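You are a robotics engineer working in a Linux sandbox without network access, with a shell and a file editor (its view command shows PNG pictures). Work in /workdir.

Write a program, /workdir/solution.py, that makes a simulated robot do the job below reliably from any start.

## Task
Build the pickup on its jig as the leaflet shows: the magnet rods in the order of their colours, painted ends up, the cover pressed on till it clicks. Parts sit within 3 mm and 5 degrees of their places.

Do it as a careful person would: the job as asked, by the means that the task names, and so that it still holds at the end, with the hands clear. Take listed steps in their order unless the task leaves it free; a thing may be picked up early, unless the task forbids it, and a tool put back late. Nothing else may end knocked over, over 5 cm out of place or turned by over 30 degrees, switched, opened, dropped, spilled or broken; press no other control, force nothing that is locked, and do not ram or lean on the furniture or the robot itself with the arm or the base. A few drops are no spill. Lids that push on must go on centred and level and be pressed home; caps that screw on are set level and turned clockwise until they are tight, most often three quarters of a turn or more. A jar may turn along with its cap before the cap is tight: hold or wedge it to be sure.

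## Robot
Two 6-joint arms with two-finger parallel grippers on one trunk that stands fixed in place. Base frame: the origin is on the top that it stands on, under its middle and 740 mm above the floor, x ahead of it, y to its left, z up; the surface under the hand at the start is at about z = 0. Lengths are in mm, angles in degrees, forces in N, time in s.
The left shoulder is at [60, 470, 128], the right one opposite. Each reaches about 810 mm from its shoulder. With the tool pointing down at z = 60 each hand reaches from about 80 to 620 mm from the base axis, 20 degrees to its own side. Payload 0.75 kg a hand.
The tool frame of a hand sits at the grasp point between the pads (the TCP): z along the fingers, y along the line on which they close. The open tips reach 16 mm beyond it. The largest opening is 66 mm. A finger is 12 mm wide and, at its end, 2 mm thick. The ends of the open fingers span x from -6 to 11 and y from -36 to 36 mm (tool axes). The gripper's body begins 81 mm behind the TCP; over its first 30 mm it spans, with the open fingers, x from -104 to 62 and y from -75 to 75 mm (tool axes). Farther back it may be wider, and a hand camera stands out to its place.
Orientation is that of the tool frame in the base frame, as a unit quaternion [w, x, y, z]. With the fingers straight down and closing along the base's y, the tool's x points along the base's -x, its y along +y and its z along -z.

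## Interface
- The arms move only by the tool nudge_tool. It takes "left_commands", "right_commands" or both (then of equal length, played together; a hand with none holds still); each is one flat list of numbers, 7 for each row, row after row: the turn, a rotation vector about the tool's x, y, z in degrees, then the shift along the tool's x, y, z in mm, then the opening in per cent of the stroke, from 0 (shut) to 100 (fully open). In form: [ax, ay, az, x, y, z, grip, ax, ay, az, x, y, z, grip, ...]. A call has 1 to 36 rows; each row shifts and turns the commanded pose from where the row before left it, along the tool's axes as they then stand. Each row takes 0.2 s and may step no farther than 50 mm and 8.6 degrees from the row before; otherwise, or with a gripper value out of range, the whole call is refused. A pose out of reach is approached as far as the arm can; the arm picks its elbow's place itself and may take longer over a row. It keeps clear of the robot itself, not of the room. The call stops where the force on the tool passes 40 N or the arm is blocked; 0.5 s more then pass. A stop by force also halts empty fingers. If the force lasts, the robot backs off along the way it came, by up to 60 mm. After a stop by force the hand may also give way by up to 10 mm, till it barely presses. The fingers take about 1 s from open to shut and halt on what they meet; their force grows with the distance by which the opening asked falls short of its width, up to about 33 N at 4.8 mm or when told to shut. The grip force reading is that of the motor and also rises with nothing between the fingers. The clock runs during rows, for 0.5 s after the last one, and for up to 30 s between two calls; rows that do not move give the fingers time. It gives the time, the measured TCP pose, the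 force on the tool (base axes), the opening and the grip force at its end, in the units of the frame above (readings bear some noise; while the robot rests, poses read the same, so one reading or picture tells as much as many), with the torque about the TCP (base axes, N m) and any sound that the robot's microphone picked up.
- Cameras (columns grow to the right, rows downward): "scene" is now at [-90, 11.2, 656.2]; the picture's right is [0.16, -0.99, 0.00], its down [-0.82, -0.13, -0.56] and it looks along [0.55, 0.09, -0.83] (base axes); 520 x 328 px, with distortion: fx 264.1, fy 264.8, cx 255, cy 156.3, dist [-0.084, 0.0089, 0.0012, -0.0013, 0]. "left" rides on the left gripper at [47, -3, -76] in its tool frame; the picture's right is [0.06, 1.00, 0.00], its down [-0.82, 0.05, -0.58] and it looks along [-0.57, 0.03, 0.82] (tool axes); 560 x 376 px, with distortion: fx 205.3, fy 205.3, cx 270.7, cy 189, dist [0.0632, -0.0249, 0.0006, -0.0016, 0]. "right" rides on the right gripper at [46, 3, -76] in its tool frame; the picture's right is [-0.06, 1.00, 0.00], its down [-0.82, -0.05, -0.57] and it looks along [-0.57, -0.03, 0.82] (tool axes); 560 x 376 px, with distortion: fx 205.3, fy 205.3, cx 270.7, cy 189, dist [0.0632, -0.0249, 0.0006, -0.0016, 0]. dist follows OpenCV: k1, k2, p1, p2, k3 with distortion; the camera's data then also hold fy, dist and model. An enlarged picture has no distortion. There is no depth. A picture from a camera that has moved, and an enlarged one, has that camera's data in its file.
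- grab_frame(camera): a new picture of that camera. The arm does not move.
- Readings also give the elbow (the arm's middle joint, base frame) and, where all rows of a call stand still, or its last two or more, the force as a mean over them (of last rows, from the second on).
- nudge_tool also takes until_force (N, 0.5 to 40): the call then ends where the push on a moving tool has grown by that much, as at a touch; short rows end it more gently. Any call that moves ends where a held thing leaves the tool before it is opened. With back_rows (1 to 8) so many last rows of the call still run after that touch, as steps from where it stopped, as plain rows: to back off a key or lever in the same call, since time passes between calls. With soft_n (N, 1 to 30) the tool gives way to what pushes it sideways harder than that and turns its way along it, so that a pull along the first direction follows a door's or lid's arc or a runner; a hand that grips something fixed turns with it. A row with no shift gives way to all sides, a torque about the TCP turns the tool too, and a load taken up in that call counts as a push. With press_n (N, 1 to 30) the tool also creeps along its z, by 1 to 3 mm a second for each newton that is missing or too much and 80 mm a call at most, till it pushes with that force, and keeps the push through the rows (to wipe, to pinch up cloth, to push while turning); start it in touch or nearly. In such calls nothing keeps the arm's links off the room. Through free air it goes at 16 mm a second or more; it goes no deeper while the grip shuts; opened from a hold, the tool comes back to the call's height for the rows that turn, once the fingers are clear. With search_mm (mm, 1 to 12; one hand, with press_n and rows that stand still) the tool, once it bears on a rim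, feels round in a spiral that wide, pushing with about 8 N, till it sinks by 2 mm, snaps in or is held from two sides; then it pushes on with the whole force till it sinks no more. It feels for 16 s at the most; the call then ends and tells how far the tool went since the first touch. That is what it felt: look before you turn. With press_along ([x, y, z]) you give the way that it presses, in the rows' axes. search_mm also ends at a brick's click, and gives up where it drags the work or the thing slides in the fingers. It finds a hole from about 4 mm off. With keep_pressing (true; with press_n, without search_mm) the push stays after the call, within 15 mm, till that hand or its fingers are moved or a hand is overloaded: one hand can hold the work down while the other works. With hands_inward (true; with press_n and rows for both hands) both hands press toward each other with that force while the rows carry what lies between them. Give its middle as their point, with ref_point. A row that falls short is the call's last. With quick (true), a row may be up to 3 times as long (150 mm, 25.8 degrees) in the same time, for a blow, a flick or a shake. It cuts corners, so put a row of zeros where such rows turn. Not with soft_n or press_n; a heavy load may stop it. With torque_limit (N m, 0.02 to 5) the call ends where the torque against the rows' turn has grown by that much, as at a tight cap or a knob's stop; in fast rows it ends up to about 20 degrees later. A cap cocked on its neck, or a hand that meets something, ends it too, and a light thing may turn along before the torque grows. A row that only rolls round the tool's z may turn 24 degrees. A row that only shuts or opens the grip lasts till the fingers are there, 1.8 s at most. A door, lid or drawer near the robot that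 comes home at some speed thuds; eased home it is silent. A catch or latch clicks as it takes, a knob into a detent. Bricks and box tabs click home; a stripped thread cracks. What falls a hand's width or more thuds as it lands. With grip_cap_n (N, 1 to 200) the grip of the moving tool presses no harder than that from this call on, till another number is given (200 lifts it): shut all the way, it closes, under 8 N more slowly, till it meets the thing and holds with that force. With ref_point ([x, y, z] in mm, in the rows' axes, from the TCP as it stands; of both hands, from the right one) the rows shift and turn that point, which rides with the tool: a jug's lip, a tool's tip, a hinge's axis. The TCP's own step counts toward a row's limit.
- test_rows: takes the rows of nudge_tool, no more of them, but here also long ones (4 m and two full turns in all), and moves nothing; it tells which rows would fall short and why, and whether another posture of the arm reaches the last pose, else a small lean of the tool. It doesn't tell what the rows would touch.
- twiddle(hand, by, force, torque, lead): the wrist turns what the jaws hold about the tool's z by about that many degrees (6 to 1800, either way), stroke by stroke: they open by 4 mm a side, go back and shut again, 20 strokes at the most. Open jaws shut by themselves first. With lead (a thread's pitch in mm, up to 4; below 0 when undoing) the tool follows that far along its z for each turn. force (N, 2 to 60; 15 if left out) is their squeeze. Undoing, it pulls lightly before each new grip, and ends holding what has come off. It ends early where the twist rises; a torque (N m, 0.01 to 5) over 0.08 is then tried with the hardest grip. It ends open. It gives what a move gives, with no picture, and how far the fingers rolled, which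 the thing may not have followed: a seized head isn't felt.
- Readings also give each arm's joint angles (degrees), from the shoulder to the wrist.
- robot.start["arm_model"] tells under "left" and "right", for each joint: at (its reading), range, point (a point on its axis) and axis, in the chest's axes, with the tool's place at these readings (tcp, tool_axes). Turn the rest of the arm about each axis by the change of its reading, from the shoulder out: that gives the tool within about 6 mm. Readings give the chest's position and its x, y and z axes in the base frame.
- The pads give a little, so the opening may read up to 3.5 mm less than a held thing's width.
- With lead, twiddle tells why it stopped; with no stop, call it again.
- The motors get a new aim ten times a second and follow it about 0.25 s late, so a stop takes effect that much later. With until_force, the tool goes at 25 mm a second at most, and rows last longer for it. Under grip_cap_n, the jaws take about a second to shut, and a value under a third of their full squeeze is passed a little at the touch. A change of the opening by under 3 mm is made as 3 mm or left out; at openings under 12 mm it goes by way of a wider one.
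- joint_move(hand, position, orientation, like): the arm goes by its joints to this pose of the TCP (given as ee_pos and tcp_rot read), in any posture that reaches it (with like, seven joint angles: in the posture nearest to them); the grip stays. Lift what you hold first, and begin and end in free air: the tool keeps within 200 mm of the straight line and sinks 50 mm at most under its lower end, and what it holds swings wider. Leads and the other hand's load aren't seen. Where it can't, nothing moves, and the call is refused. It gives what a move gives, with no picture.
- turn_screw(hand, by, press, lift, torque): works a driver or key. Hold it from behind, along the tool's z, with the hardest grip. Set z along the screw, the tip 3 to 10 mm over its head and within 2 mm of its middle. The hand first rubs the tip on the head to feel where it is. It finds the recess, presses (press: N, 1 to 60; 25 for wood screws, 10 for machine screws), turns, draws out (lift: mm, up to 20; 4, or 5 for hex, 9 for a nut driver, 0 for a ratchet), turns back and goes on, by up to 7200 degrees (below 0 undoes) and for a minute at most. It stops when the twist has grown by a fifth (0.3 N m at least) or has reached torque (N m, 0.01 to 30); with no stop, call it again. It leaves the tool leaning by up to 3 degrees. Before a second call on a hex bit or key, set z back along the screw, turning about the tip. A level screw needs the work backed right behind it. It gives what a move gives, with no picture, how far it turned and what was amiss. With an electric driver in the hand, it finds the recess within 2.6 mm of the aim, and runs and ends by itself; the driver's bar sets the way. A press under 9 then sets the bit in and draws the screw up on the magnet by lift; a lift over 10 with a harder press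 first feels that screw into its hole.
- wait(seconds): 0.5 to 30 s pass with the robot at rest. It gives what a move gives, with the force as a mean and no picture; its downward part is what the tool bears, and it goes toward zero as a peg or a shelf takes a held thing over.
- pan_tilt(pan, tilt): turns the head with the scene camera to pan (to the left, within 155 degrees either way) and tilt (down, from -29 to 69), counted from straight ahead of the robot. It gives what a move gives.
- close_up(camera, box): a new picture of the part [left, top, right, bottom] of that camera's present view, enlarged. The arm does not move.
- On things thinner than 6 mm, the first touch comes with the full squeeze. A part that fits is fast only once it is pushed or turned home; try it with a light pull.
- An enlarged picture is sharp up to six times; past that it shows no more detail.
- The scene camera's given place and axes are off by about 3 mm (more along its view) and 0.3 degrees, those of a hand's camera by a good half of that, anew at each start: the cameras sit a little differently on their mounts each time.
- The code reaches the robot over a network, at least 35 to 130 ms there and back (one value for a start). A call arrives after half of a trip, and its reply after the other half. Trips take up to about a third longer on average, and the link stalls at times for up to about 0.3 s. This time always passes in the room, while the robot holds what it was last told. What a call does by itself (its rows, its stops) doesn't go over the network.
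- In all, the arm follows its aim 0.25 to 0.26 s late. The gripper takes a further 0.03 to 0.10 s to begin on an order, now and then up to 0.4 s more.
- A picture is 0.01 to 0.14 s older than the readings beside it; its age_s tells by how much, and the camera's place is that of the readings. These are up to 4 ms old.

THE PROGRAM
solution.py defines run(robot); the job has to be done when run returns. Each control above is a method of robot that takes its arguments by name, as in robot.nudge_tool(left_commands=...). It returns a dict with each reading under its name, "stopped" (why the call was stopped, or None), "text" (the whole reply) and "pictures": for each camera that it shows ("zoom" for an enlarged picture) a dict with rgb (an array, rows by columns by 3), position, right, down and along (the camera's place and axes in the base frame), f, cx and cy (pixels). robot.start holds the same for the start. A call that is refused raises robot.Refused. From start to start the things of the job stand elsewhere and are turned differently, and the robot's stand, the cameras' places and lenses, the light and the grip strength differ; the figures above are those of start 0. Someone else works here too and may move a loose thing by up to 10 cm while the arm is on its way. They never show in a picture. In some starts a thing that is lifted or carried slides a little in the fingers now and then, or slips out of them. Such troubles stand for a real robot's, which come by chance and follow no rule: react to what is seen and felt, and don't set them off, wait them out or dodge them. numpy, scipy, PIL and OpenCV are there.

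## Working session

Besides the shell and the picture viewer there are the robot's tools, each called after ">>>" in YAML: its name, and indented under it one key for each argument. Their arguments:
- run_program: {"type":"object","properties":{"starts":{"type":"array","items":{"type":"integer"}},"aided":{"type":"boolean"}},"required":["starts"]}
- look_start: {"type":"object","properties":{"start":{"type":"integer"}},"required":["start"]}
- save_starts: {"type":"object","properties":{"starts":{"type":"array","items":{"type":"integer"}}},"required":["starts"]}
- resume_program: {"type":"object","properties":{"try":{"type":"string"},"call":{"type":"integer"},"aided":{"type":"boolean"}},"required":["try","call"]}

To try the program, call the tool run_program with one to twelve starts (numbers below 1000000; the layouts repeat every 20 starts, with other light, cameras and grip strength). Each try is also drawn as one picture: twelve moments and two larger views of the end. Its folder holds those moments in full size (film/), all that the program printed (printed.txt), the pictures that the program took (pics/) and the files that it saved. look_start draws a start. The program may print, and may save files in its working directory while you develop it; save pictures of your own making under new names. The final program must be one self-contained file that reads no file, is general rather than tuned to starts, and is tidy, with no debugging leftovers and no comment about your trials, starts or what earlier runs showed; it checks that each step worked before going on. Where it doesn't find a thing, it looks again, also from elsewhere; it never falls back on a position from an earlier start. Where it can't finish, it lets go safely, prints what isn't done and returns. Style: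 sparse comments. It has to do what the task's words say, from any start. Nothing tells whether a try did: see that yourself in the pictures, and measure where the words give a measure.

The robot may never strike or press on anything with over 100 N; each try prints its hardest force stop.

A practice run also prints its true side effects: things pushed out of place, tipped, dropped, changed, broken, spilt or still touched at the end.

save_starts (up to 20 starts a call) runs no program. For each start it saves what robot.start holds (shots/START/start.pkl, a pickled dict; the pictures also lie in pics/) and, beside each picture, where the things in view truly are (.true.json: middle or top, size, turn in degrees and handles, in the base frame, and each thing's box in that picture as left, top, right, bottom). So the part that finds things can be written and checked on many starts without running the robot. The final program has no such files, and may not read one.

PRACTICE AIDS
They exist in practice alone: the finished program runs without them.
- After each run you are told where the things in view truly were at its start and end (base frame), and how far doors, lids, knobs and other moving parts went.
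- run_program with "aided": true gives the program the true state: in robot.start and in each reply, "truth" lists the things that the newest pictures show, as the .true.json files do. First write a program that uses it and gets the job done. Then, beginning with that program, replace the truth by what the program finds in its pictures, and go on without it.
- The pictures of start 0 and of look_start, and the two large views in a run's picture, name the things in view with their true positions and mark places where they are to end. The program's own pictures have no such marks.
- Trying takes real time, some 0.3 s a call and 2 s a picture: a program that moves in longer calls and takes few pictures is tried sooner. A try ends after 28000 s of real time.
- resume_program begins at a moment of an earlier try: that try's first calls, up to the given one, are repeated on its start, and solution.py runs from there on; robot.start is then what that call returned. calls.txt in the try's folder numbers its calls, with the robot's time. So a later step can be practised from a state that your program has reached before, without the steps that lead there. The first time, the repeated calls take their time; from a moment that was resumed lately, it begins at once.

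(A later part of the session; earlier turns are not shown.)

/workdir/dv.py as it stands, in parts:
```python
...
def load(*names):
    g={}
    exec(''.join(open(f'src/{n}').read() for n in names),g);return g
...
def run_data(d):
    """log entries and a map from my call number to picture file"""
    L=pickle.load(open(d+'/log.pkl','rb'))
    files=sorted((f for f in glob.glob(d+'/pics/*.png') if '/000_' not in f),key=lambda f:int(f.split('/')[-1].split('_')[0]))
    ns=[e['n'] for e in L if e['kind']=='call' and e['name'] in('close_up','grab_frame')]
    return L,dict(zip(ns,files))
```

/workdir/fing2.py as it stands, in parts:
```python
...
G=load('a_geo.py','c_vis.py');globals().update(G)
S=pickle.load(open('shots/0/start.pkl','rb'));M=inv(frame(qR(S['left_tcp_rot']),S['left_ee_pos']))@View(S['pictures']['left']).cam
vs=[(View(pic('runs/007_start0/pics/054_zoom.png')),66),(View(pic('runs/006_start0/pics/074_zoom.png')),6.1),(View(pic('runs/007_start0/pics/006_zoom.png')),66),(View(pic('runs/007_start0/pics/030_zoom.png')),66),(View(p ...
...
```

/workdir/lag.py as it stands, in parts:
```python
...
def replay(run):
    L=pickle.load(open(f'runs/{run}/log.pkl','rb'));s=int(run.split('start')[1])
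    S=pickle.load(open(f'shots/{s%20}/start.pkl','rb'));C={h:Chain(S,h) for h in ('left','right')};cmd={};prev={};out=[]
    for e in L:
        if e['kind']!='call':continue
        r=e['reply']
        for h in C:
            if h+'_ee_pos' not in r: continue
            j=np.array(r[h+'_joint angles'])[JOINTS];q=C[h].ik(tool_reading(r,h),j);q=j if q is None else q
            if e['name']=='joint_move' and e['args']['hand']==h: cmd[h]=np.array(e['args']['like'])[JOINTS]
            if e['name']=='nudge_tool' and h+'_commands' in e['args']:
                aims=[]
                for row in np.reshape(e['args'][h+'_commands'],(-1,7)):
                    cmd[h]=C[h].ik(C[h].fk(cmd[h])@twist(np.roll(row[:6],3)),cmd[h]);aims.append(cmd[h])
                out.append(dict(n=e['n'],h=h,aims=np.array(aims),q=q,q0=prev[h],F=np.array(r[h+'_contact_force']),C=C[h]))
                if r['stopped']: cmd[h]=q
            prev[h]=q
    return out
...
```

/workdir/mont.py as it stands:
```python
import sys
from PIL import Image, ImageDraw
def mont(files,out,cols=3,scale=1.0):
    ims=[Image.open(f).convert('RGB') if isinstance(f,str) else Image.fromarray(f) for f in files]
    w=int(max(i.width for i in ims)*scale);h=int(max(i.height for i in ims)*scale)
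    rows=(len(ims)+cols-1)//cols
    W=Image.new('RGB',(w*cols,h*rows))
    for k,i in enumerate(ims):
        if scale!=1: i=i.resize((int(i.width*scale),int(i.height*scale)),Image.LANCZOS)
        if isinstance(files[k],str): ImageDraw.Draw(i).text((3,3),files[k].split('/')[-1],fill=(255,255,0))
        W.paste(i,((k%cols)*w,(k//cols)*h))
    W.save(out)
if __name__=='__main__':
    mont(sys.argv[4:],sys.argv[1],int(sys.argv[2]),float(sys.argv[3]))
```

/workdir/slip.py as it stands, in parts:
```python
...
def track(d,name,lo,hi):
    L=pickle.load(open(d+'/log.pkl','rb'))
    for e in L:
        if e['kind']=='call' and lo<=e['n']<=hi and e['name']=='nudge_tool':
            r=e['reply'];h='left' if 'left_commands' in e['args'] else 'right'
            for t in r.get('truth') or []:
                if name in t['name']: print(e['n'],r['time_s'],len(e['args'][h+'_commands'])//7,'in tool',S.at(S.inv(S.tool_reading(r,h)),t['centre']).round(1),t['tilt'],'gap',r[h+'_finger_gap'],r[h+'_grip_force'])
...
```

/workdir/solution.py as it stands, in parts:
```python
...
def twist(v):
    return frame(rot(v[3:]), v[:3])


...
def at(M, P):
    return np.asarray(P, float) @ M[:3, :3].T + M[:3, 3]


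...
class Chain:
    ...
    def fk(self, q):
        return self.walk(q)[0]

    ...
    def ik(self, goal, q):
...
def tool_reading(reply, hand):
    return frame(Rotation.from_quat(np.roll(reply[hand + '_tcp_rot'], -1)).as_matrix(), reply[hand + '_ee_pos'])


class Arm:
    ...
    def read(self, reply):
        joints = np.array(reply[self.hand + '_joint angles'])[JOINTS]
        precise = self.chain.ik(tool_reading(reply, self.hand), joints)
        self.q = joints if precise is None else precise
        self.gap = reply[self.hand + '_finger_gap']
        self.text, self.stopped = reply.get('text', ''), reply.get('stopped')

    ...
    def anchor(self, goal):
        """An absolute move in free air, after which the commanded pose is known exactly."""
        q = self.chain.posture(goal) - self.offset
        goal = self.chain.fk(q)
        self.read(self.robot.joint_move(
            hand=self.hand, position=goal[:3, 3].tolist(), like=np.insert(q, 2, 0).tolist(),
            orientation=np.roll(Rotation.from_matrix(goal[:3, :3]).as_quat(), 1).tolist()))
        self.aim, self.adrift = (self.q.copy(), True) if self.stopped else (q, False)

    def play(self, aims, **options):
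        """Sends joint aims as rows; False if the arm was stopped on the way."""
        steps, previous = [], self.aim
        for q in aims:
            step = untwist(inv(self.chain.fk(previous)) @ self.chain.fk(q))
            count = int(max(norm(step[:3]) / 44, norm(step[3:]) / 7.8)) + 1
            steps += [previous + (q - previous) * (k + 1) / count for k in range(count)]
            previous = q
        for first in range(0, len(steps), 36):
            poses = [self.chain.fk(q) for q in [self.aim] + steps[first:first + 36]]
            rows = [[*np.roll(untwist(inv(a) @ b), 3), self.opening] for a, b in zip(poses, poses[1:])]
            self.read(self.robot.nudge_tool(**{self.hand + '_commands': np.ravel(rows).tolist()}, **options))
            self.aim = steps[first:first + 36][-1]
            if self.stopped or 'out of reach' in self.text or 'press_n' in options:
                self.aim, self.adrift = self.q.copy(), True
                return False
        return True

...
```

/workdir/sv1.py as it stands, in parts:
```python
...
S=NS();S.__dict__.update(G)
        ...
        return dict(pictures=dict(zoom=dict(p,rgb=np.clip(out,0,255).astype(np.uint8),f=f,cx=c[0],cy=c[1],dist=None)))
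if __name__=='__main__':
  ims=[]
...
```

```bash
cd /workdir; for s in 100 101 102 103 104 107; do echo == $s; grep -v PLAN runs/016_start$s/brief.txt | cut -c1-170; done
```

```text
== 100
16 SURVEY red[198, 78, 9]0 red[389, 54, 9]0 yel[269, -245, 9]0 yel[220, 96, 9]0 blu[305, -78, 9]0 blu[245, -175, 9]0 pla[234, 214, 18]0 bob[308, 251, 9]0 cov[419, 201, 9]
46 PECK plate [-0.1  0.2 -7.7  0.3 -1.3  0.2]
51 CHECK plate 1.7 0.9
72 PECK bobbin [ 0.1 -0.1 -6.8 -0.  -0.1 -0.3]
77 CHECK bobbin 0.6 0.7
99 PECK red rod [ 0.9 -0.  -4.8  0.2 -1.1 -0.3]
105 CHECK red rod 0.2 0.9
127 PECK red rod [ 0.5  0.  -4.1  0.  -0.9 -0.4]
133 CHECK red rod 0.7 0.7
155 PECK yellow rod [-0.5 -2.1 -0.4 -0.4 -0.3 -0.4]
163 PECK yellow rod [-0.3 -1.  -1.1 -0.1 -0.1 -0.2]
168 PECK yellow rod [ 1.   0.  -6.5  0.8 -1.1 -0.1]
174 CHECK yellow rod 0.5 0.8
206 PECK yellow rod [-2.   1.7  0.8 -0.1  0.  -0.1]
214 PECK yellow rod [-1.   1.5  0.8  0.4  0.   0. ]
221 PECK yellow rod [-1.3  1.   1.  -0.5  0.3 -0.1]
229 PECK yellow rod [-2.1  0.9  1.  -0.3  0.3 -0.3]
233 PECK yellow rod [ 0.7 -0.3 -7.2 -0.7 -0.8 -0.1]
239 CHECK yellow rod 1.1 0.9
262 PECK blue rod [-0.5 -0.2 -6.7 -0.4 -0.6  0.1]
268 CHECK blue rod 0.8 0.8
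291 PECK blue rod [-1.1  0.5 -7.3  0.6 -0.3  0.1]
297 CHECK blue rod 0.9 0.8
321 PECK cover [-1.5 -2.2 -0.4  0.6 -0.7  0.3]
329 PECK cover [  0.7   0.5 -11.3   1.1  -0.7   0.2]
331 PRESS 6 False [-0.3 -0.5  3.9  0.8  1.1  0.4]
333 PRESS 14 False [-0.9 -0.8  2.2  0.6  1.1  0.5]
335 PRESS 22 False [-1.1 -0.7  1.1  0.1  0.4  0.4]
337 PRESS 30 False [-0.2 -0.2  1.   0.3 -1.   0.3]
343 CHECK cover 1.1 0.7
END 344 453.6
== 101
16 SURVEY red[264, -225, 9]0 red[255, -36, 9]0 yel[114, -102, 9]0 yel[59, -228, 0]0 blu[202, -77, 9]0 blu[143, -173, 9]0 pla[131, 212, 18]0 bob[300, 85, 9]0 cov[196, 259,
49 PECK plate [-0.2 -0.2 -7.6  0.3 -1.1 -0.2]
54 CHECK plate 1.0 0.8
76 PECK bobbin [-0.1  0.3 -5.2 -0.3  0.4 -0.1]
81 CHECK bobbin 0.9 0.7
108 PECK red rod [-0.1  0.2 -6.2 -0.5 -0.7 -0.5]
114 CHECK red rod 0.4 0.8
138 PECK red rod [-2.8  2.2 -0.1  0.2  0.4 -0.1]
146 PECK red rod [-2.   1.6  0.6 -0.1  0.2 -0. ]
154 PECK red rod [-1.8  2.4 -0.7  0.2 -0.2  0.6]
162 PECK red rod [-0.9  2.  -0.9  0.2 -0.7  0.1]
170 PECK red rod [ 0.4  0.3 -6.4 -0.5 -0.4 -0.6]
176 CHECK red rod 0.6 0.7
183 FAILED the yellow rod is not where it was
== 102
16 SURVEY red[407, 134, 9]0 red[201, -52, 9]0 yel[227, -230, 9]0 yel[218, 37, 9]0 blu[300, -85, 9]0 blu[240, -182, 9]0 pla[230, 208, 18]0 bob[301, 240, 9]0 cov[392, -92, 
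45 PECK plate [-1.3  0.3 -0.9  0.6 -0.5  0.1]
53 PECK plate [-2.4 -0.3  0.4  0.5  0.8  0. ]
61 PECK plate [-2.6  0.4  0.5  0.5  1.2 -0.2]
68 PECK plate [-2.7  0.2  0.5  0.5  1.   0.2]
76 PECK plate [-0.5 -0.2 -7.8  0.8 -0.1  0.2]
81 CHECK plate 1.5 0.8
105 PECK bobbin [ 3.5  0.3 -0.3 -0.4 -1.   0.1]
113 PECK bobbin [ 1.8  0.5 -0.2 -0.2 -0.1  0.3]
121 PECK bobbin [ 0.6  0.1 -5.7 -0.5  0.4  0. ]
126 CHECK bobbin 0.5 0.7
146 PECK red rod [-0.4  0.1 -4.9 -0.2 -1.  -0.1]
152 CHECK red rod 0.4 0.7
172 PECK red rod [ 0.4  0.5 -6.1  0.4 -0.9 -0.2]
178 CHECK red rod 0.3 0.8
209 PECK yellow rod [ 0.1  1.9 -0.7  0.6 -0.6 -0.1]
217 PECK yellow rod [-1.4  3.1 -0.1  0.5  0.3 -0. ]
225 PECK yellow rod [-0.4  3.  -0.2  0.2 -0.1  0. ]
233 PECK yellow rod [ 0.4  0.1 -5.9 -0.5 -0.6 -0.3]
239 CHECK yellow rod 0.6 1.0
261 PECK yellow rod [-2.3  2.4  0.7  0.   0.6 -0.1]
268 PECK yellow rod [-2.3  2.5  0.9  0.   0.4 -0.4]
275 PECK yellow rod [ 0.7  0.2 -4.7 -0.2 -0.7  0.4]
281 CHECK yellow rod 1.5 0.7
306 PECK blue rod [ 0.   0.2 -5.9  0.1 -0.1  0.2]
312 CHECK blue rod 1.0 0.9
331 PECK blue rod [-0.5  0.3 -4.  -0.1 -0.6 -0. ]
337 CHECK blue rod 1.1 0.9
360 PECK cover [  0.4  -0.4 -11.2  -0.6  -0.6   0.2]
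362 PRESS 6 False [-0.5  0.1  2.  -0.8 -0.3  0. ]
364 PRESS 14 False [-1.5  0.5  0.8 -0.6 -0.1 -0. ]
366 PRESS 22 False [-1.5  0.6  0.7 -0.2 -0.2  0. ]
368 PRESS 30 False [-1.   0.3 -0.1  0.4 -0.7  0.1]
374 CHECK cover 1.1 0.8
END 376 469.6
== 103
16 SURVEY red[255, -153, 9]0 red[180, -132, 9]0 yel[90, -255, 0]0 yel[76, -88, 9]0 blu[200, -82, 9]0 blu[140, -178, 9]0 pla[130, 208, 18]0 bob[274, 233, 9]0 cov[295, 158,
47 PECK plate [-2.4  0.5 -0.2  0.2 -0.8  0.6]
55 PECK plate [ 0.1 -0.  -4.9 -0.2 -0.5 -0.2]
60 CHECK plate 1.7 0.8
83 PECK bobbin [ 0.1 -0.2 -6.  -0.3  1.3  0.2]
88 CHECK bobbin 0.4 0.7
117 PECK red rod [ 2.5  0.9 -0.2  0.6 -0.8  0.3]
125 PECK red rod [-0.2 -0.1 -6.5  0.2 -0.5  0.1]
131 CHECK red rod 0.3 0.8
155 FAILED the red rod has turned in the hand
== 104
16 SURVEY red[397, 138, 9]0 red[215, 147, 9]0 yel[208, 103, 9]0 yel[77, -149, 0]0 blu[303, -82, 9]0 blu[242, -178, 9]0 pla[234, 211, 18]0 bob[298, 256, 9]0 cov[370, -85, 
47 PECK plate [-0.5 -0.4 -3.   0.6 -0.5 -0.3]
53 PECK plate [-0.   0.2 -6.6  0.9 -1.5 -0. ]
58 CHECK plate 0.9 0.8
77 PECK bobbin [-0.1  0.2 -6.2 -0.4  0.6 -0.2]
82 CHECK bobbin 0.7 0.7
106 PECK red rod [-0.1 -0.3 -6.   0.1 -0.6 -0.1]
112 CHECK red rod 1.1 0.8
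135 PECK red rod [ 0.4  0.1 -6.1  0.  -0.8 -0.7]
141 CHECK red rod 0.6 0.8
163 PECK yellow rod [ 0.3  0.1 -6.3  0.1 -0.7 -0.5]
169 CHECK yellow rod 1.1 0.9
198 PECK yellow rod [ 0.1 -0.1 -5.6 -0.3 -0.7 -0.6]
204 CHECK yellow rod 0.9 0.6
228 PECK blue rod [-0.1 -0.4 -5.9 -1.  -0.7  0.3]
234 CHECK blue rod 1.0 0.9
257 PECK blue rod [ 1.2  1.6 -0.3  0.8  0.9  0.2]
263 PECK blue rod [-0.4 -0.1 -4.3 -0.2 -0.4 -0.1]
269 CHECK blue rod 0.8 0.9
290 PECK cover [-2.4  1.1  0.1  0.1 -0.1 -0. ]
296 PECK cover [-3.8  1.7  0.2 -0.2  0.3 -0.3]
302 PECK cover [-1.7 -0.4 -1.6 -0.1 -2.9 -0. ]
310 PECK cover [ 0.3 -0.3 -9.4  0.  -3.6 -0. ]
312 PRESS 6 False [-0.2  0.3  3.2  0.2 -3.5 -0. ]
314 PRESS 14 False [-0.4  0.6  2.2  0.6 -3.  -0. ]
316 PRESS 22 False [-0.4  0.6  2.   0.4 -2.7 -0.1]
318 PRESS 30 False [-0.5  0.7  1.2 -0.1 -1.5 -0.1]
324 CHECK cover 2.0 0.7
END 325 444.8
== 107
17 SURVEY red[282, 180, 9]0 red[89, 15, 9]0 yel[142, -201, 9]0 yel[117, 25, 9]0 blu[204, -78, 9]0 blu[144, -174, 9]0 pla[134, 212, 18]0 bob[323, 11, 9]0 cov[330, 258, 13]
45 PECK plate [ 0.3  0.1 -7.4 -0.8 -1.6  0. ]
50 CHECK plate 1.7 0.8
73 PECK bobbin [-0.1 -0.2 -5.4 -0.3  1.2  0. ]
78 CHECK bobbin 0.3 0.7
101 PECK red rod [ 0.4 -0.2 -4.9  0.1 -1.2  0.3]
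107 CHECK red rod 0.2 0.7
141 PECK red rod [ 0.5  0.3 -6.2 -0.1 -1.1 -0.5]
147 CHECK red rod 0.4 0.7
179 PECK yellow rod [-0.6  2.  -0.6  0.1 -0.4  0. ]
187 PECK yellow rod [-0.1  2.1 -0.1  0.4  0.1  0.1]
195 PECK yellow rod [ 0.3  0.4 -3.1  0.3 -0.4  0.1]
201 CHECK yellow rod 0.8 0.9
225 PECK yellow rod [ 0.7  0.  -5.6 -0.8 -0.6  0. ]
231 CHECK yellow rod 0.8 0.9
255 PECK blue rod [ 0.3  0.3 -4.2  0.  -0.7 -0.2]
261 CHECK blue rod 0.8 0.9
284 PECK blue rod [-2.3  2.9 -0.3  0.8  0.1  0.2]
292 PECK blue rod [-1.   2.5 -0.6  0.4  0.3  0.3]
300 PECK blue rod [-0.7  1.8 -0.5  0.4  0.3  0.2]
307 PECK blue rod [ 0.3  1.5 -0.4  0.3  0.1  0.2]
315 PECK blue rod [ 0.6  2.5 -0.3  0.6 -0.1  0.3]
323 PECK blue rod [ 2.   2.5 -0.1  0.3 -0.4  0.4]
331 PECK blue rod [-1.3  2.2  0.2  0.4  0.7 -0.3]
338 PECK blue rod [ 0.8  2.4 -0.3  0.7 -0.4  0.4]
346 PECK blue rod [-0.1  2.2 -0.3  0.3 -0.1  0.2]
353 PECK blue rod [-0.8  2.4 -0.2  0.4  0.4  0.1]
361 PECK blue rod [ 0.   2.3 -0.4  0.6  0.2  0.2]
369 PECK blue rod [ 0.4  2.3 -0.3  0.8  0.4  0.2]
370 FAILED the blue rod does not go into its place
```

View /workdir/runs/016_start100/film.png

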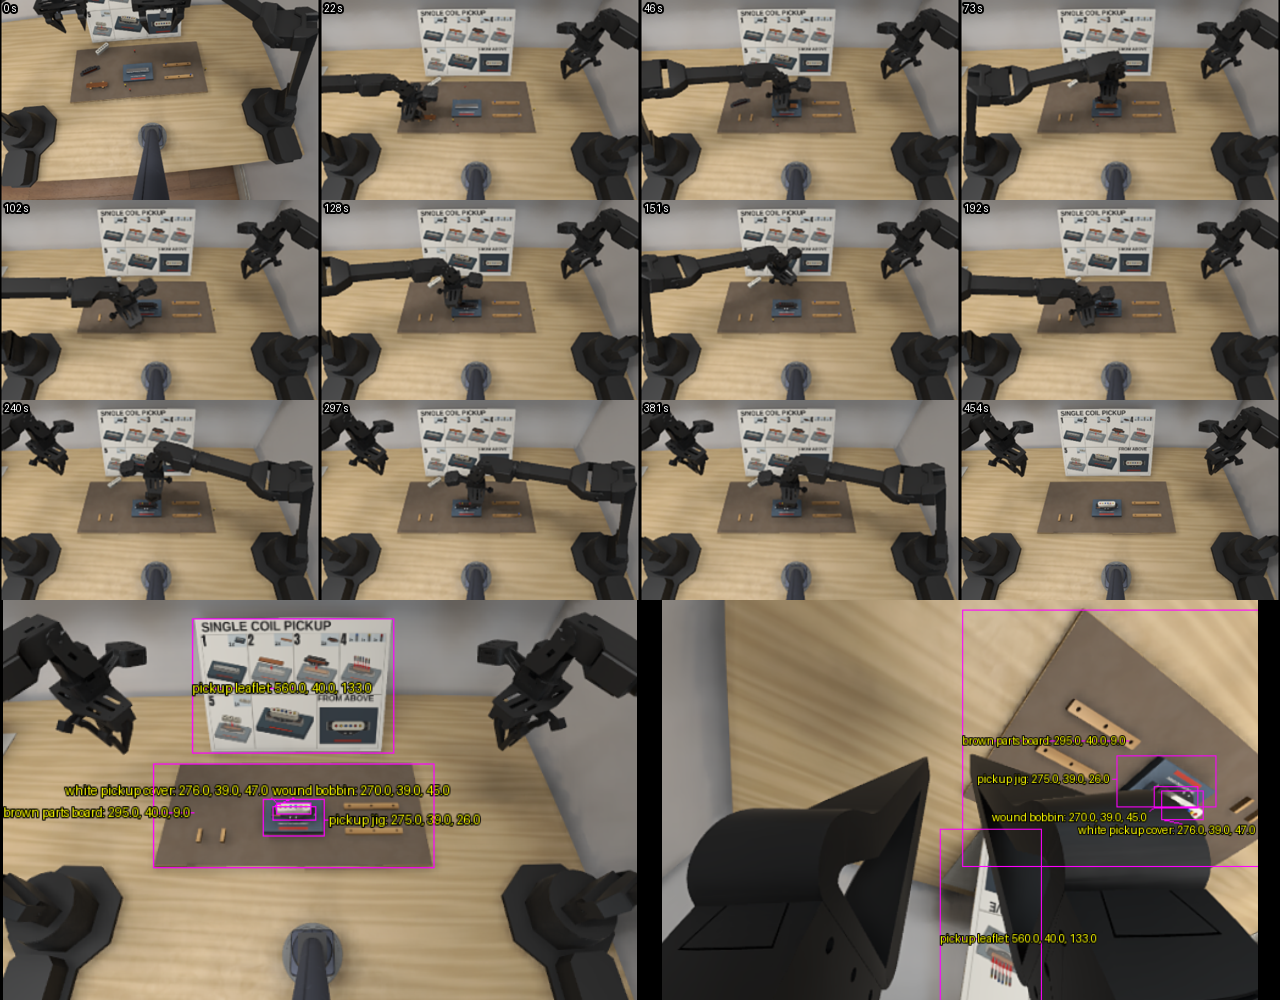

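```bash
cd /workdir && for s in 100 102 104; do echo == $s; grep -n '!!' runs/016_start$s/say.txt | cut -c1-300; done; echo; tail -32 runs/016_start100/say.txt | cut -c1-200; echo == 101; tail -22 runs/016_start101/say.txt | cut -c1-220; echo == 103; grep -B14 -A3 FAILED runs/016_start103/say.txt | cut -c1-200; cat runs/016_start100/printed.txt
```

```text
== 100
299:[336 442s]    !! nudge_tool None heard: snap
== 102
331:[367 456s]    !! nudge_tool None heard: snap
== 104

[317 423s] base base [ 0.14 -0.44  0.03  0.06  0.1  -0.07] 0.56
[317 423s] trim [-1.28  0.39] 2.26 -0.24
[318 424s] trim [ 0.75 -1.22] 2.51 -0.22
[319 425s] trim [ 0.05 -0.27] 2.73 -0.3
[321 429s] held cover [0.13 0.04 0.47 0.43 0.08 0.03] 0.8
[321 429s] base base [ 0.59  0.11 -0.02  0.08  0.07 -0.02] 0.62
[321 429s] PECK cover [-1.48 -2.22 -0.38  0.65 -0.69  0.27]
[323 430s] held cover [-0.08 -0.   -0.46 -0.27 -0.24 -0.09] 0.76
[323 430s] base base [-0.06 -0.02 -0.12  0.1   0.14 -0.07] 0.57
[323 430s] trim [-2.14  0.88] 3.35 0.05
[324 432s] trim [-0.78  0.3 ] 3.53 -0.07
[325 432s] trim [-0.78  0.3 ] 3.53 -0.07
[326 433s] trim [-0.78  0.41] 3.51 -0.06
[329 437s] held cover [ 0.02 -0.05  0.31  0.09  0.23  0.05] 0.78
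[329 437s] base base [ 0.14 -0.2   0.17  0.01  0.24 -0.12] 0.57
[329 437s] PECK cover [  0.66   0.5  -11.27   1.14  -0.74   0.23]
[331 439s] held cover [ 0.44  0.18  2.44 -0.11  1.17 -0.  ] 0.53
[331 439s] base base [-0.14  0.15 -0.29  0.08  0.18 -0.03] 0.63
[331 439s] PRESS 6 False [-0.34 -0.46  3.92  0.83  1.05  0.35]
[333 440s] held cover [-0.28 -0.15 -1.46 -0.06 -0.38  0.1 ] 0.57
[333 440s] base base [ 0.12 -0.24  0.1   0.04  0.09 -0.02] 0.64
[333 440s] PRESS 14 False [-0.89 -0.78  2.23  0.63  1.1   0.54]
[335 441s] held cover [-0.01 -0.01 -0.86 -0.33 -1.08 -0.04] 0.76
[335 441s] base base [-0.09 -0.    0.02  0.04  0.03  0.02] 0.62
[335 441s] PRESS 22 False [-1.08 -0.7   1.08  0.15  0.45  0.38]
[336 442s]    !! nudge_tool None heard: snap
[337 442s] held cover [ 0.54  0.09  1.05  0.19 -1.65 -0.01] 0.62
[337 442s] base base [0.25 0.08 0.09 0.03 0.05 0.03] 0.62
[337 442s] PRESS 30 False [-0.16 -0.21  0.95  0.33 -0.96  0.28]
[343 450s] check jig [ 0.13  0.37 -0.39 -0.1   0.39  0.03] 0.87
[343 450s] check cover [ 0.05 -0.19  1.   -0.07 -0.04  0.27] 0.67
[343 450s] CHECK cover 1.05 0.67
== 101
  File "solution.py", line 1170, in run
    _run(SPY)
    ~~~~^^^^^
  File "solution.py", line 1118, in run
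    Job(robot).build()
    ~~~~~~~~~~~~~~~~^^
  File "solution.py", line 1110, in build
    self.recover()
    ~~~~~~~~~~~~^^
  File "solution.py", line 1095, in recover
    self.look_round()
    ~~~~~~~~~~~~~~~^^
  File "solution.py", line 805, in look_round
    self.park()
    ~~~~~~~~~^^
  File "solution.py", line 845, in park
    self.arm.move(self.arm.rest, 35)
    ~~~~~~~~~~~~~^^^^^^^^^^^^^^^^^^^
  File "solution.py", line 255, in move
    raise Failed(f'the {self.hand} arm was stopped ({self.stopped})')
<run_path>.Failed: the right arm was stopped (stopped in row 8 (right hand): the arm was blocked (upper arm on something outside); the commanded pose is now the measured one)

== 103
[141 189s] gap 3.7
[144 193s] foot 1.0 56.6 3.02
[144 193s] held red rod [-1.1   0.02  0.36 -0.01  0.98 -0.  ] 0.91
[147 198s] held red rod [ 0.47  0.06  0.43 -0.   -0.    0.  ] 0.8
[147 198s] base base [-0.08 -0.11 -0.27  0.25  0.08  0.1 ] 0.65
[149 200s] foot -2.2 2.4 1.75
[149 200s] held red rod [-2.81 -0.25  1.36  0.02 -0.   -0.  ] 0.55
[149 200s] base base [-0.1   0.28 -0.12  0.    0.03  0.01] 0.68
[149 200s] trim [ 0.46 -0.71] 2.65 0.1
[150 201s] trim [ 0.73 -1.52] 2.8 0.14
[151 202s] trim [-0.6   0.55] 2.95 0.07
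[152 202s] trim [-0.49  0.48] 3.14 0.08
[155 206s] foot 2.6 2.07 1.56
[155 206s] held red rod [-2.81 -0.05  0.93  0.   -0.    0.  ] 0.3
[155 206s] FAILED the red rod has turned in the hand
[171 217s] Traceback (most recent call last):
  File "solution.py", line 1105, in build
    self.fit_part(part, shift(x, 0, part.seat))
```

```bash
cd /workdir && grep -B12 -A2 FAILED runs/016_start101/say.txt | cut -c1-200; ls runs/016_start101/o018* runs/016_start103/o01[45]*; sed -n '/^\[26[2-9]/,/^\[316/p' runs/016_start107/say.txt | cut -c1-120; python3 mont.py /tmp/a.png 3 0.9 runs/016_start101/o018* runs/016_start103/o0147_held* runs/016_start103/o0149_held* runs/016_start103/o0155_held* runs/016_start107/o0300_base* runs/016_start107/o0302_base*  runs/016_start107/o0302_held* 
```

```text
[167 201s] trim [0.66 1.23] 4.65 -0.56
[170 204s] held red rod [-0.08  0.01 -0.05  0.   -0.01 -0.  ] 0.68
[170 204s] base base [ 0.38 -0.04  0.1  -0.23 -0.12 -0.06] 0.6
[170 204s] PECK red rod [ 0.36  0.31 -6.36 -0.46 -0.38 -0.61]
[175 211s] check jig [ 0.48  0.22 -0.42  0.04 -0.41  0.03] 0.75
[176 211s] check red rod [ 0.05  0.32  0.54 -0.02  0.    0.  ] 0.7
[176 211s] CHECK red rod 0.64 0.7
[176 211s] PLAN yellow rod [  58.82 -228.1     0.  ] 2.9 right -45.0 12 0 0.0
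[179 224s] see yellow rod [-4.93 -0.26  2.06  0.04 -0.    0.  ] 0.8
[181 226s] see yellow rod [-0.57  0.42  0.66 -0.   -0.08 -0.  ] 0.8
[182 228s] trim [-0.32 -0.36] 0.51 0.05
[183 228s] nocap yellow rod [0. 0. 0. 0. 0. 0.] 0
[183 228s] FAILED the yellow rod is not where it was
[186 235s]    !! nudge_tool stopped in row 8 (right hand): the arm was blocked (upper arm on something outside); the commanded pose is now the measured one the right upper arm leant on something, up t
[186 235s] Traceback (most recent call last):
runs/016_start101/o0181_see_yellow.jpg
runs/016_start101/o0183_nocap_yellow.jpg
runs/016_start103/o0140_see_red.jpg
runs/016_start103/o0144_held_red.jpg
runs/016_start103/o0147_base_base.jpg
runs/016_start103/o0147_held_red.jpg
runs/016_start103/o0149_base_base.jpg
runs/016_start103/o0149_held_red.jpg
runs/016_start103/o0155_held_red.jpg
[264 336s] see blue rod [ 2.11  0.55 -0.63  0.18 -0.19  0.  ] 0.91
[266 338s] see blue rod [ 0.35 -0.45  0.69  0.04 -0.09 -0.  ] 0.77
[267 340s] trim [-1.06  0.16] 0.03 -0.46
[268 341s] trim [-1.05  0.08] 0.11 -0.45
[269 342s] trim [ 0.54 -0.33] 0.23 -0.3
[270 342s] see blue rod [ 0.2  -0.01 -0.08  0.   -0.04  0.  ] 0.86
[270 342s] grasp miss [-0.21 -0.74 -0.01 -0.15  0.04  0.48]
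[271 344s] gap 3.6
[274 348s] foot 0.8 69.25 0.52
[274 348s] held blue rod [-0.53  0.07  0.35 -0.01  0.79 -0.  ] 0.84
[277 352s] held blue rod [-0.1   0.06 -0.26 -0.01 -0.01  0.  ] 0.77
[277 352s] base base [-0.16  0.14  0.18  0.22 -0.11 -0.1 ] 0.64
[279 354s] held blue rod [-0.01 -0.02  0.01  0.   -0.01  0.  ] 0.84
[279 354s] base base [-0.   -0.26  0.07 -0.05  0.04 -0.01] 0.75
[279 354s] trim [-0.87 -0.7 ] 3.23 -0.09
[280 355s] trim [2.35 0.25] 3.78 0.22
[281 355s] trim [ 0.65 -0.07] 5.13 0.23
[282 357s] trim [-0.06 -0.52] 2.61 0.27
[284 359s] held blue rod [ 0.26 -0.03  0.35  0.   -0.01  0.  ] 0.8
[284 359s] base base [ 0.18  0.03  0.08 -0.04  0.02  0.07] 0.77
[284 359s] PECK blue rod [-2.25  2.93 -0.29  0.75  0.1   0.22]
[286 361s] held blue rod [-0.2   0.01 -0.27  0.   -0.01  0.  ] 0.82
[286 361s] base base [-0.03 -0.13  0.05  0.05 -0.09  0.03] 0.74
[286 361s] trim [-0.71 -0.54] 3.42 0.14
[287 362s] trim [ 0.78 -0.65] 3.79 0.26
[288 363s] trim [1.05 0.51] 3.88 0.25
[289 364s] trim [1.15 0.82] 3.94 0.25
[292 367s] held blue rod [-0.02  0.01  0.03  0.   -0.01  0.  ] 0.77
[292 367s] base base [-0.12  0.21  0.22  0.03  0.02 -0.05] 0.73
[292 367s] PECK blue rod [-1.    2.5  -0.58  0.42  0.27  0.33]
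[294 369s] held blue rod [-0.16  0.01 -0.27 -0.   -0.01  0.  ] 0.82
[294 369s] base base [ 0.09 -0.19 -0.33  0.03  0.01 -0.05] 0.69
[294 369s] trim [-2.21 -0.54] 3.48 0.21
[295 370s] trim [ 0.86 -0.06] 4.16 0.36
[296 371s] trim [1.58 0.86] 4.2 0.24
[297 371s] trim [0.3  1.19] 4.15 0.26
[300 375s] held blue rod [ 0.34 -0.02  0.45  0.   -0.01  0.  ] 0.82
[300 375s] base base [ 0.07  0.07  0.08 -0.19  0.02  0.05] 0.73
[300 375s] PECK blue rod [-0.74  1.77 -0.53  0.41  0.32  0.16]
[302 377s] held blue rod [-0.21  0.01 -0.28 -0.   -0.01  0.  ] 0.8
[302 377s] base base [ 0.12  0.05 -0.12  0.12 -0.05  0.02] 0.65
[302 377s] trim [-1.3  -0.59] 3.57 0.03
[303 378s] trim [ 1.35 -0.04] 4.06 0.17
[304 378s] trim [ 1.45 -0.03] 4.06 0.18
[305 379s] trim [-0.07  0.56] 4.08 0.32
[307 382s] held blue rod [ 0.36 -0.03  0.5   0.   -0.01  0.  ] 0.86
[307 382s] base base [-0.06  0.    0.09 -0.03 -0.01 -0.04] 0.71
[307 382s] PECK blue rod [ 0.3   1.51 -0.39  0.27  0.1   0.2 ]
[309 384s] held blue rod [-0.24  0.02 -0.34 -0.   -0.01  0.  ] 0.8
[309 384s] base base [ 0.04 -0.03 -0.03  0.03  0.03 -0.01] 0.73
[309 384s] trim [-1.51 -1.91] 3.82 0.12
[310 385s] trim [ 1.16 -1.47] 3.89 0.26
[311 385s] trim [1.09 0.03] 2.45 0.27
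[312 386s] trim [1.3  0.94] 2.7 0.26
[315 389s] held blue rod [ 0.12 -0.01  0.2   0.   -0.    0.  ] 0.82
[315 389s] base base [ 0.02 -0.   -0.06 -0.12 -0.01 -0.  ] 0.68
[315 389s] PECK blue rod [ 0.64  2.54 -0.28  0.63 -0.08  0.31]
[317 391s] held blue rod [-0.27  0.02 -0.41  0.   -0.01 -0.  ] 0.77
[317 391s] base base [-0.02  0.04  0.12  0.11  0.04  0.04] 0.7
[317 391s] trim [-0.67 -1.07] 2.93 0.02
[318 392s] trim [ 0.91 -1.13] 3.19 0.16
[319 393s] trim [ 0.91 -1.13] 3.19 0.16
[320 394s] trim [1.18 0.03] 2.3 0.14
[323 397s] held blue rod [ 0.54 -0.03  0.73  0.   -0.01  0.  ] 0.8
[323 397s] base base [ 0.13 -0.04  0.14  0.12  0.09 -0.15] 0.79
[323 397s] PECK blue rod [ 2.01  2.5  -0.07  0.3  -0.45  0.36]
[325 398s] held blue rod [-0.42  0.03 -0.58 -0.   -0.01  0.  ] 0.77
[325 398s] base base [-0.05  0.04 -0.23 -0.1  -0.09  0.15] 0.75
[325 398s] trim [-2.68 -0.83] 2.2 -0.46
[326 400s] trim [1.01 0.82] 3.58 -0.24
[327 401s] trim [1.02 0.84] 3.68 -0.24
[328 402s] trim [1.02 0.95] 3.8 -0.24
[331 405s] held blue rod [ 0.54 -0.03  0.71 -0.   -0.    0.  ] 0.73
[331 405s] base base [ 0.08 -0.17 -0.27 -0.03  0.05 -0.04] 0.76
[331 405s] PECK blue rod [-1.32  2.22  0.16  0.36  0.69 -0.3 ]
[333 406s] held blue rod [-0.28  0.01 -0.38  0.   -0.02 -0.  ] 0.84
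[333 406s] base base [ 0.13  0.03  0.78 -0.04  0.33 -0.19] 0.67
[333 406s] trim [-1.37 -1.14] 0.33 0.13
[334 408s] trim [1.86 0.57] 4.09 0.25
[335 409s] trim [ 1.72 -0.37] 4.35 0.35
[336 410s] trim [-0.4   0.15] 4.03 0.36
[338 412s] held blue rod [ 0.15 -0.01  0.24  0.   -0.01  0.  ] 0.84
[338 412s] base base [ 0.01  0.16 -0.1  -0.09  0.17  0.05] 0.74
[338 412s] PECK blue rod [ 0.83  2.41 -0.29  0.72 -0.38  0.4 ]
[340 414s] held blue rod [-0.25  0.02 -0.38 -0.   -0.01  0.  ] 0.82
[340 414s] base base [ 0.07 -0.31 -0.49  0.13 -0.3   0.18] 0.71
[340 414s] trim [-0.84 -0.12] 2.35 0.01
[341 415s] trim [ 0.55 -0.92] 2.6 0.11
[342 416s] trim [ 0.63 -0.78] 2.13 0.11
[343 417s] trim [1.1  1.49] 3.85 0.06
[346 420s] held blue rod [ 0.1  -0.02  0.18  0.   -0.01  0.  ] 0.82
[346 420s] base base [-0.13  0.35  0.48 -0.01  0.33 -0.18] 0.7
[346 420s] PECK blue rod [-0.07  2.22 -0.25  0.35 -0.11  0.21]
[348 422s] held blue rod [-0.07  0.03 -0.13 -0.   -0.01  0.  ] 0.73
[348 422s] base base [ 0.02 -0.08 -0.2   0.07 -0.16  0.12] 0.68
[348 422s] trim [-0.93 -0.51] 2.0 -0.14
[349 424s] trim [0.95 0.1 ] 1.57 0.08
[350 425s] trim [1.71 1.83] 4.29 0.1
[351 426s] trim [-0.09 -0.26] 4.33 -0.02
[353 429s] held blue rod [ 0.16 -0.01  0.24  0.01 -0.01 -0.  ] 0.82
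[353 429s] base base [ 0.15  0.04  0.49  0.04  0.2  -0.1 ] 0.69
[353 429s] PECK blue rod [-0.8   2.4  -0.19  0.39  0.42  0.14]
[355 430s] held blue rod [-0.23  0.01 -0.33 -0.   -0.01  0.  ] 0.89
[355 430s] base base [-0.33  0.1  -0.35  0.02  0.11  0.06] 0.73
[355 430s] trim [-1.06 -0.8 ] 2.75 -0.49
[356 431s] trim [2.07 0.23] 3.08 -0.28
[357 432s] trim [ 1.92 -0.26] 3.0 0.22
[358 433s] trim [0.13 1.14] 3.44 0.22
[361 436s] held blue rod [ 0.15 -0.02  0.22  0.   -0.01  0.  ] 0.82
[361 436s] base base [ 0.21 -0.12 -0.01  0.04  0.06 -0.02] 0.7
[361 436s] PECK blue rod [ 0.03  2.26 -0.37  0.6   0.16  0.19]
[363 438s] held blue rod [-0.18  0.02 -0.28  0.   -0.01 -0.  ] 0.77
[363 438s] base base [-0.2  -0.15  0.16 -0.07  0.03  0.03] 0.67
[363 438s] trim [-0.35  0.56] 2.76 -0.01
[364 439s] trim [1.   0.48] 3.0 0.16
[365 440s] trim [1.18 0.86] 3.06 0.09
[366 440s] trim [1.45 1.09] 3.01 0.1
[369 444s] held blue rod [ 0.2  -0.02  0.29  0.   -0.   -0.  ] 0.8
[369 444s] base base [ 0.24  0.08 -0.03 -0.03 -0.02 -0.01] 0.74
[369 444s] PECK blue rod [ 0.42  2.32 -0.32  0.81  0.44  0.23]
[370 446s] FAILED the blue rod does not go into its place
[385 455s] Traceback (most recent call last):
  File "solution.py", line 1105, in build
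    self.fit_part(part, shift(x, 0, part.seat))
    ~~~~~~~~~~~~~^^^^^^^^^^^^^^^^^^^^^^^^^^^^^^
  File "solution.py", line 1081, in fit_part
    self.insert(seat, 15, 6.5, 3)
    ~~~~~~~~~~~^^^^^^^^^^^^^^^^^^
  File "solution.py", line 1054, in insert
    raise Failed(f'the {part.name} does not go into its place')
<run_path>.Failed: the blue rod does not go into its place

During handling of the above exception, another exception occurred:

Traceback (most recent call last):
  File "solution.py", line 1170, in run
    _run(SPY)
    ~~~~^^^^^
  File "solution.py", line 1118, in run
    Job(robot).build()
    ~~~~~~~~~~~~~~~~^^
  File "solution.py", line 1110, in build
    self.recover()
    ~~~~~~~~~~~~^^
  File "solution.py", line 1095, in recover
    self.look_round()
    ~~~~~~~~~~~~~~~^^
  File "solution.py", line 806, in look_round
    self.survey = survey = Survey(self.robot, self.seated, **view)
                           ~~~~~~^^^^^^^^^^^^^^^^^^^^^^^^^^^^^^^^^
  File "solution.py", line 690, in __init__
    self.value, self.seated, self.jig = value, seated, self.find_jig()
                                                       ~~~~~~~~~~~~~^^
  File "solution.py", line 730, in find_jig
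    raise Failed('the jig is not to be seen')
<run_path>.Failed: the jig is not to be seen
```

View /tmp/a.png

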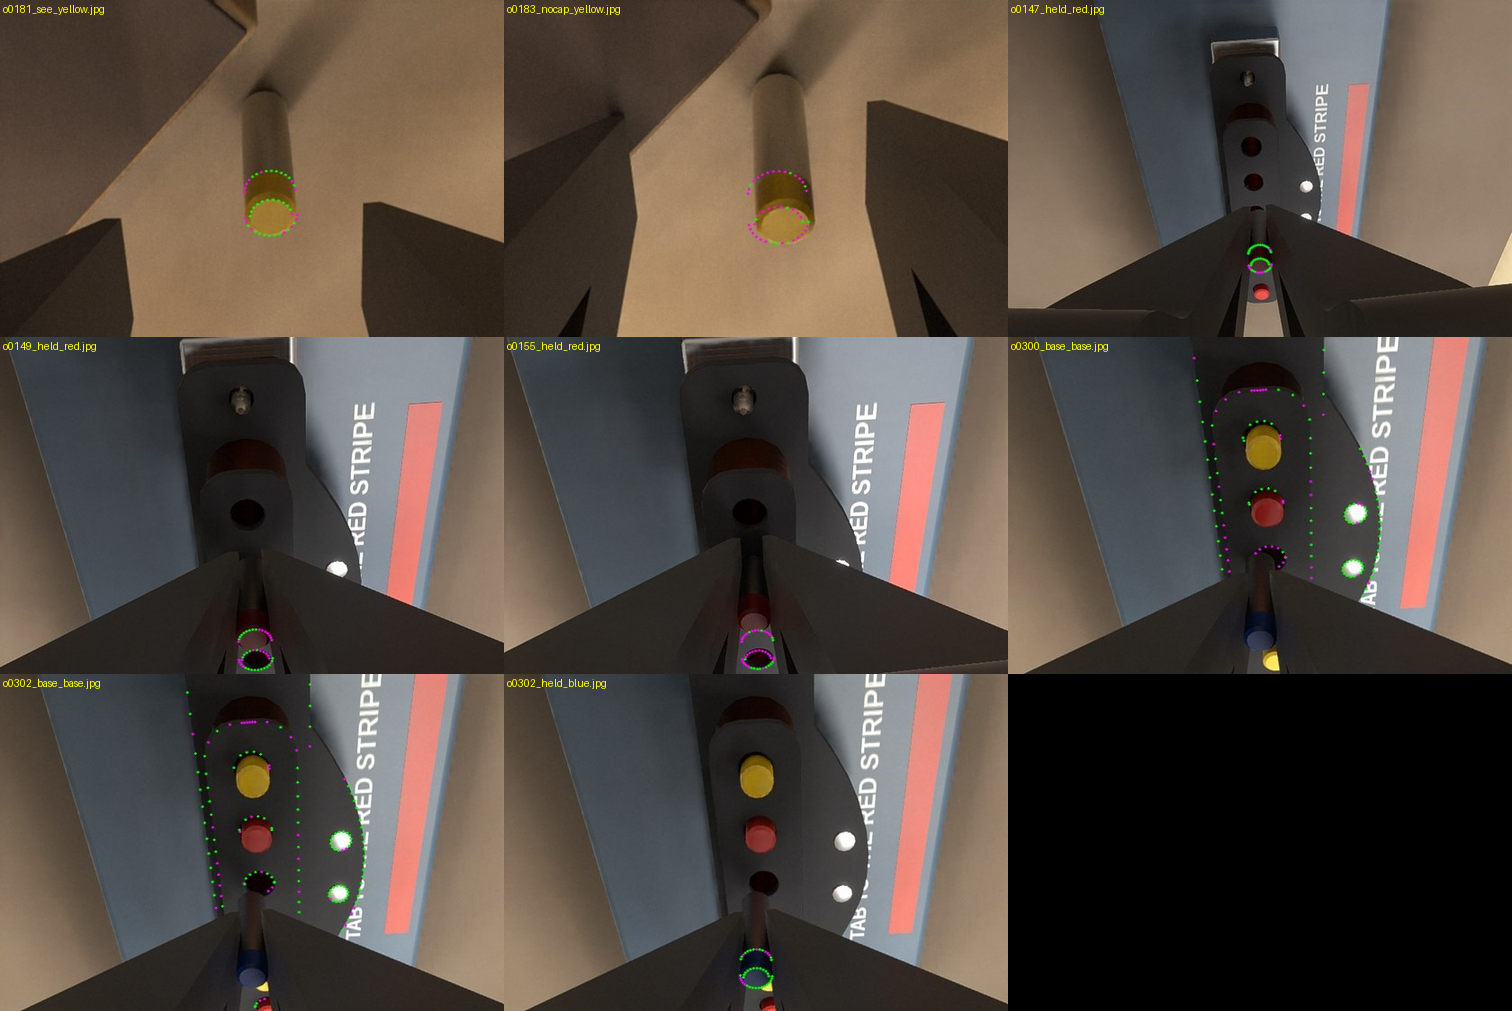

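```bash
cd /workdir
cat > jl.py <<'E'
from dv import *
import solution as S
def replay(d):
    """per nudge call: hand, commanded joints of every row, measured joints after"""
    L=pickle.load(open(d+'/log.pkl','rb'));st=pickle.load(open('shots/0/start.pkl','rb'))
    ch={h:S.Chain(st,h) for h in('left','right')};aim={};q={};out=[]
    for e in L:
        if e['kind']!='call': continue
        r=e['reply']
        def meas(h):
            j=np.array(r[h+'_joint angles'])[S.JOINTS];x=ch[h].ik(S.tool_reading(r,h),j);return j if x is None else x
        if e['name']=='joint_move':
            h=e['args']['hand'];aim[h]=np.array(e['args']['like'])[S.JOINTS];q[h]=meas(h)
        if e['name']=='nudge_tool':
            h='left' if 'left_commands' in e['args'] else 'right';M=ch[h].fk(aim[h]);rows=[];a0=aim[h]
            for row in np.reshape(e['args'][h+'_commands'],(-1,7)):
                M=M@S.twist(np.r_[row[3:6],row[:3]]);x=ch[h].ik(M,aim[h]);aim[h]=aim[h] if x is None else x;rows.append(aim[h])
            out.append(dict(n=e['n'],h=h,a0=a0,rows=np.array(rows),q0=q[h],q=meas(h),ch=ch[h],force=r[h+'_contact_force'],t=r['time_s']));q[h]=meas(h)
            if r['stopped'] or 'press_n' in e['args']: aim[h]=q[h].copy()
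    return out
if __name__=='__main__':
    for c in replay(sys.argv[1]):
        if int(sys.argv[2])<=c['n']<=int(sys.argv[3]):
            tip=lambda q:S.at(c['ch'].fk(q),[3.8,0,25])
            print(c['n'],len(c['rows']),'dAim',c['rows'][-1]-c['a0'],'dq',c['q']-c['q0'],'aim-q',c['rows'][-1]-c['q'],'dtip',(tip(c['q'])-tip(c['q0'])).round(1))
E
python3 jl.py runs/016_start107 338 369
```

```text
339 5 dAim [-0.15 -1.19  0.66  0.81 -0.75 -0.15] dq [-0.08 -0.49  0.45  0.72 -0.72 -0.22] aim-q [ 0.09 -1.24 -0.89  0.07  0.18  0.17] dtip [-1.4  1.4  2.4]
341 1 dAim [ 0.   -0.   -0.    0.16  0.06 -0.  ] dq [-0.02 -0.05  0.1   0.04 -0.2   0.04] aim-q [ 0.11 -1.19 -1.    0.18  0.44  0.13] dtip [0.1 0.3 0. ]
342 1 dAim [-0.   -0.    0.   -0.16  0.13 -0.  ] dq [ 0.01 -0.01  0.12  0.   -0.11  0.  ] aim-q [ 0.1  -1.18 -1.12  0.02  0.68  0.13] dtip [-0.1 -0.2 -0.5]
343 4 dAim [-0.   -0.13  0.   -0.17  0.11 -0.  ] dq [ 0.02 -0.26  0.13 -0.11  0.44  0.08] aim-q [ 0.08 -1.05 -1.24 -0.04  0.35  0.05] dtip [-0.4 -2.   1.3]
344 1 dAim [-0.    0.   -0.   -0.13 -0.31 -0.  ] dq [-0.   -0.02  0.02  0.    0.   -0.  ] aim-q [ 0.08 -1.03 -1.26 -0.18  0.03  0.05] dtip [-0.  -0.1  0.1]
345 10 dAim [ 0.    1.06  0.   -0.   -0.    0.  ] dq [-0.05  0.83 -0.73 -0.18  0.28 -0.14] aim-q [ 0.14 -0.79 -0.53  0.   -0.24  0.19] dtip [ 1.5  1.5 -3.5]
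347 5 dAim [ 0.05 -0.98  0.12  0.18 -0.11  0.08] dq [ 0.08 -0.37  0.27  0.22 -0.44  0.23] aim-q [ 0.11 -1.4  -0.68 -0.04  0.09  0.05] dtip [-1.2  1.1  2.1]
349 4 dAim [0.   0.08 0.   0.16 0.13 0.  ] dq [-0.04 -0.21  0.45  0.01 -0.24 -0.06] aim-q [ 0.14 -1.12 -1.13  0.1   0.46  0.11] dtip [-0.  -1.3 -0.5]
350 4 dAim [-0.   -0.21 -0.   -0.18 -0.06 -0.  ] dq [-0.02 -0.29 -0.02  0.12  0.51 -0.05] aim-q [ 0.16 -1.04 -1.12 -0.2  -0.11  0.15] dtip [-0.7 -1.4  2.4]
351 1 dAim [-0.    0.   -0.   -0.23 -0.4  -0.  ] dq [-0.   -0.08  0.14 -0.33 -0.81  0.11] aim-q [ 0.17 -0.96 -1.25 -0.11  0.3   0.05] dtip [1.8 2.1 0.4]
352 11 dAim [ 0.    1.06  0.   -0.   -0.    0.  ] dq [ 0.03  0.58 -0.22 -0.13  0.1  -0.09] aim-q [ 0.14 -0.49 -1.04  0.02  0.2   0.13] dtip [ 0.2 -0.  -4.1]
354 5 dAim [ 0.05 -0.99  0.13  0.16  0.21  0.06] dq [ 0.08 -0.33 -0.08  0.06  0.18  0.72] aim-q [ 0.1  -1.15 -0.83  0.12  0.23 -0.53] dtip [-1.   0.4  3.3]
356 1 dAim [ 0.   -0.    0.    0.17  0.19  0.  ] dq [ 0.04 -0.02  0.06  0.19  0.26 -0.03] aim-q [ 0.06 -1.12 -0.89  0.1   0.17 -0.5 ] dtip [-1.3 -1.  -0.3]
357 1 dAim [-0.    0.   -0.   -0.39 -0.13 -0.  ] dq [-0.04 -0.01  0.04  0.11 -0.17 -0.57] aim-q [ 0.1  -1.11 -0.93 -0.39  0.2   0.07] dtip [0.1 0.5 0. ]
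358 1 dAim [-0.    0.   -0.   -0.4  -0.05 -0.  ] dq [-0.   -0.04 -0.01 -0.61  0.25  0.  ] aim-q [ 0.1  -1.07 -0.91 -0.18 -0.09  0.07] dtip [ 1.8 -1.3  0.2]
359 1 dAim [ 0.    0.   -0.    0.03 -0.21 -0.  ] dq [0. 0. 0. 0. 0. 0.] aim-q [ 0.1  -1.07 -0.91 -0.15 -0.3   0.07] dtip [0. 0. 0.]
360 10 dAim [ 0.    1.07  0.   -0.   -0.    0.  ] dq [ 0.02  0.31  0.21  0.   -0.53  0.08] aim-q [ 0.08 -0.31 -1.12 -0.15  0.23 -0.01] dtip [-0.   0.5 -3.6]
362 5 dAim [ 0.01 -1.19  0.28  0.58 -0.16 -0.04] dq [-0.03 -0.68  0.54  0.49 -0.51 -0.16] aim-q [ 0.12 -0.82 -1.38 -0.06  0.57  0.11] dtip [-1.3  0.2  3.4]
364 1 dAim [ 0.    0.   -0.    0.1  -0.08  0.  ] dq [ 0.01 -0.09  0.16 -0.06 -0.17  0.03] aim-q [ 0.12 -0.73 -1.55  0.1   0.66  0.08] dtip [ 0.1 -0.2  0. ]
365 1 dAim [-0.    0.   -0.   -0.17 -0.13 -0.  ] dq [-0.04  0.06 -0.13  0.12  0.27 -0.  ] aim-q [ 0.16 -0.8  -1.42 -0.2   0.26  0.08] dtip [-0.2 -0.4 -0. ]
366 1 dAim [-0.    0.   -0.   -0.19 -0.21 -0.  ] dq [ 0.07 -0.01  0.03 -0.13  0.04  0.12] aim-q [ 0.09 -0.78 -1.44 -0.25  0.01 -0.04] dtip [-0.3 -0.2 -0.1]
367 1 dAim [-0.    0.   -0.   -0.23 -0.26 -0.  ] dq [ 0.01 -0.07  0.08 -0.45 -0.29 -0.14] aim-q [ 0.08 -0.72 -1.52 -0.03  0.05  0.1 ] dtip [1.6 0.4 0.3]
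368 10 dAim [ 0.   0.7  0.  -0.  -0.   0. ] dq [-0.06  0.43 -0.06  0.04 -0.11 -0.08] aim-q [ 0.14 -0.44 -1.46 -0.06  0.16  0.18] dtip [ 0.5  0.1 -3.4]
```

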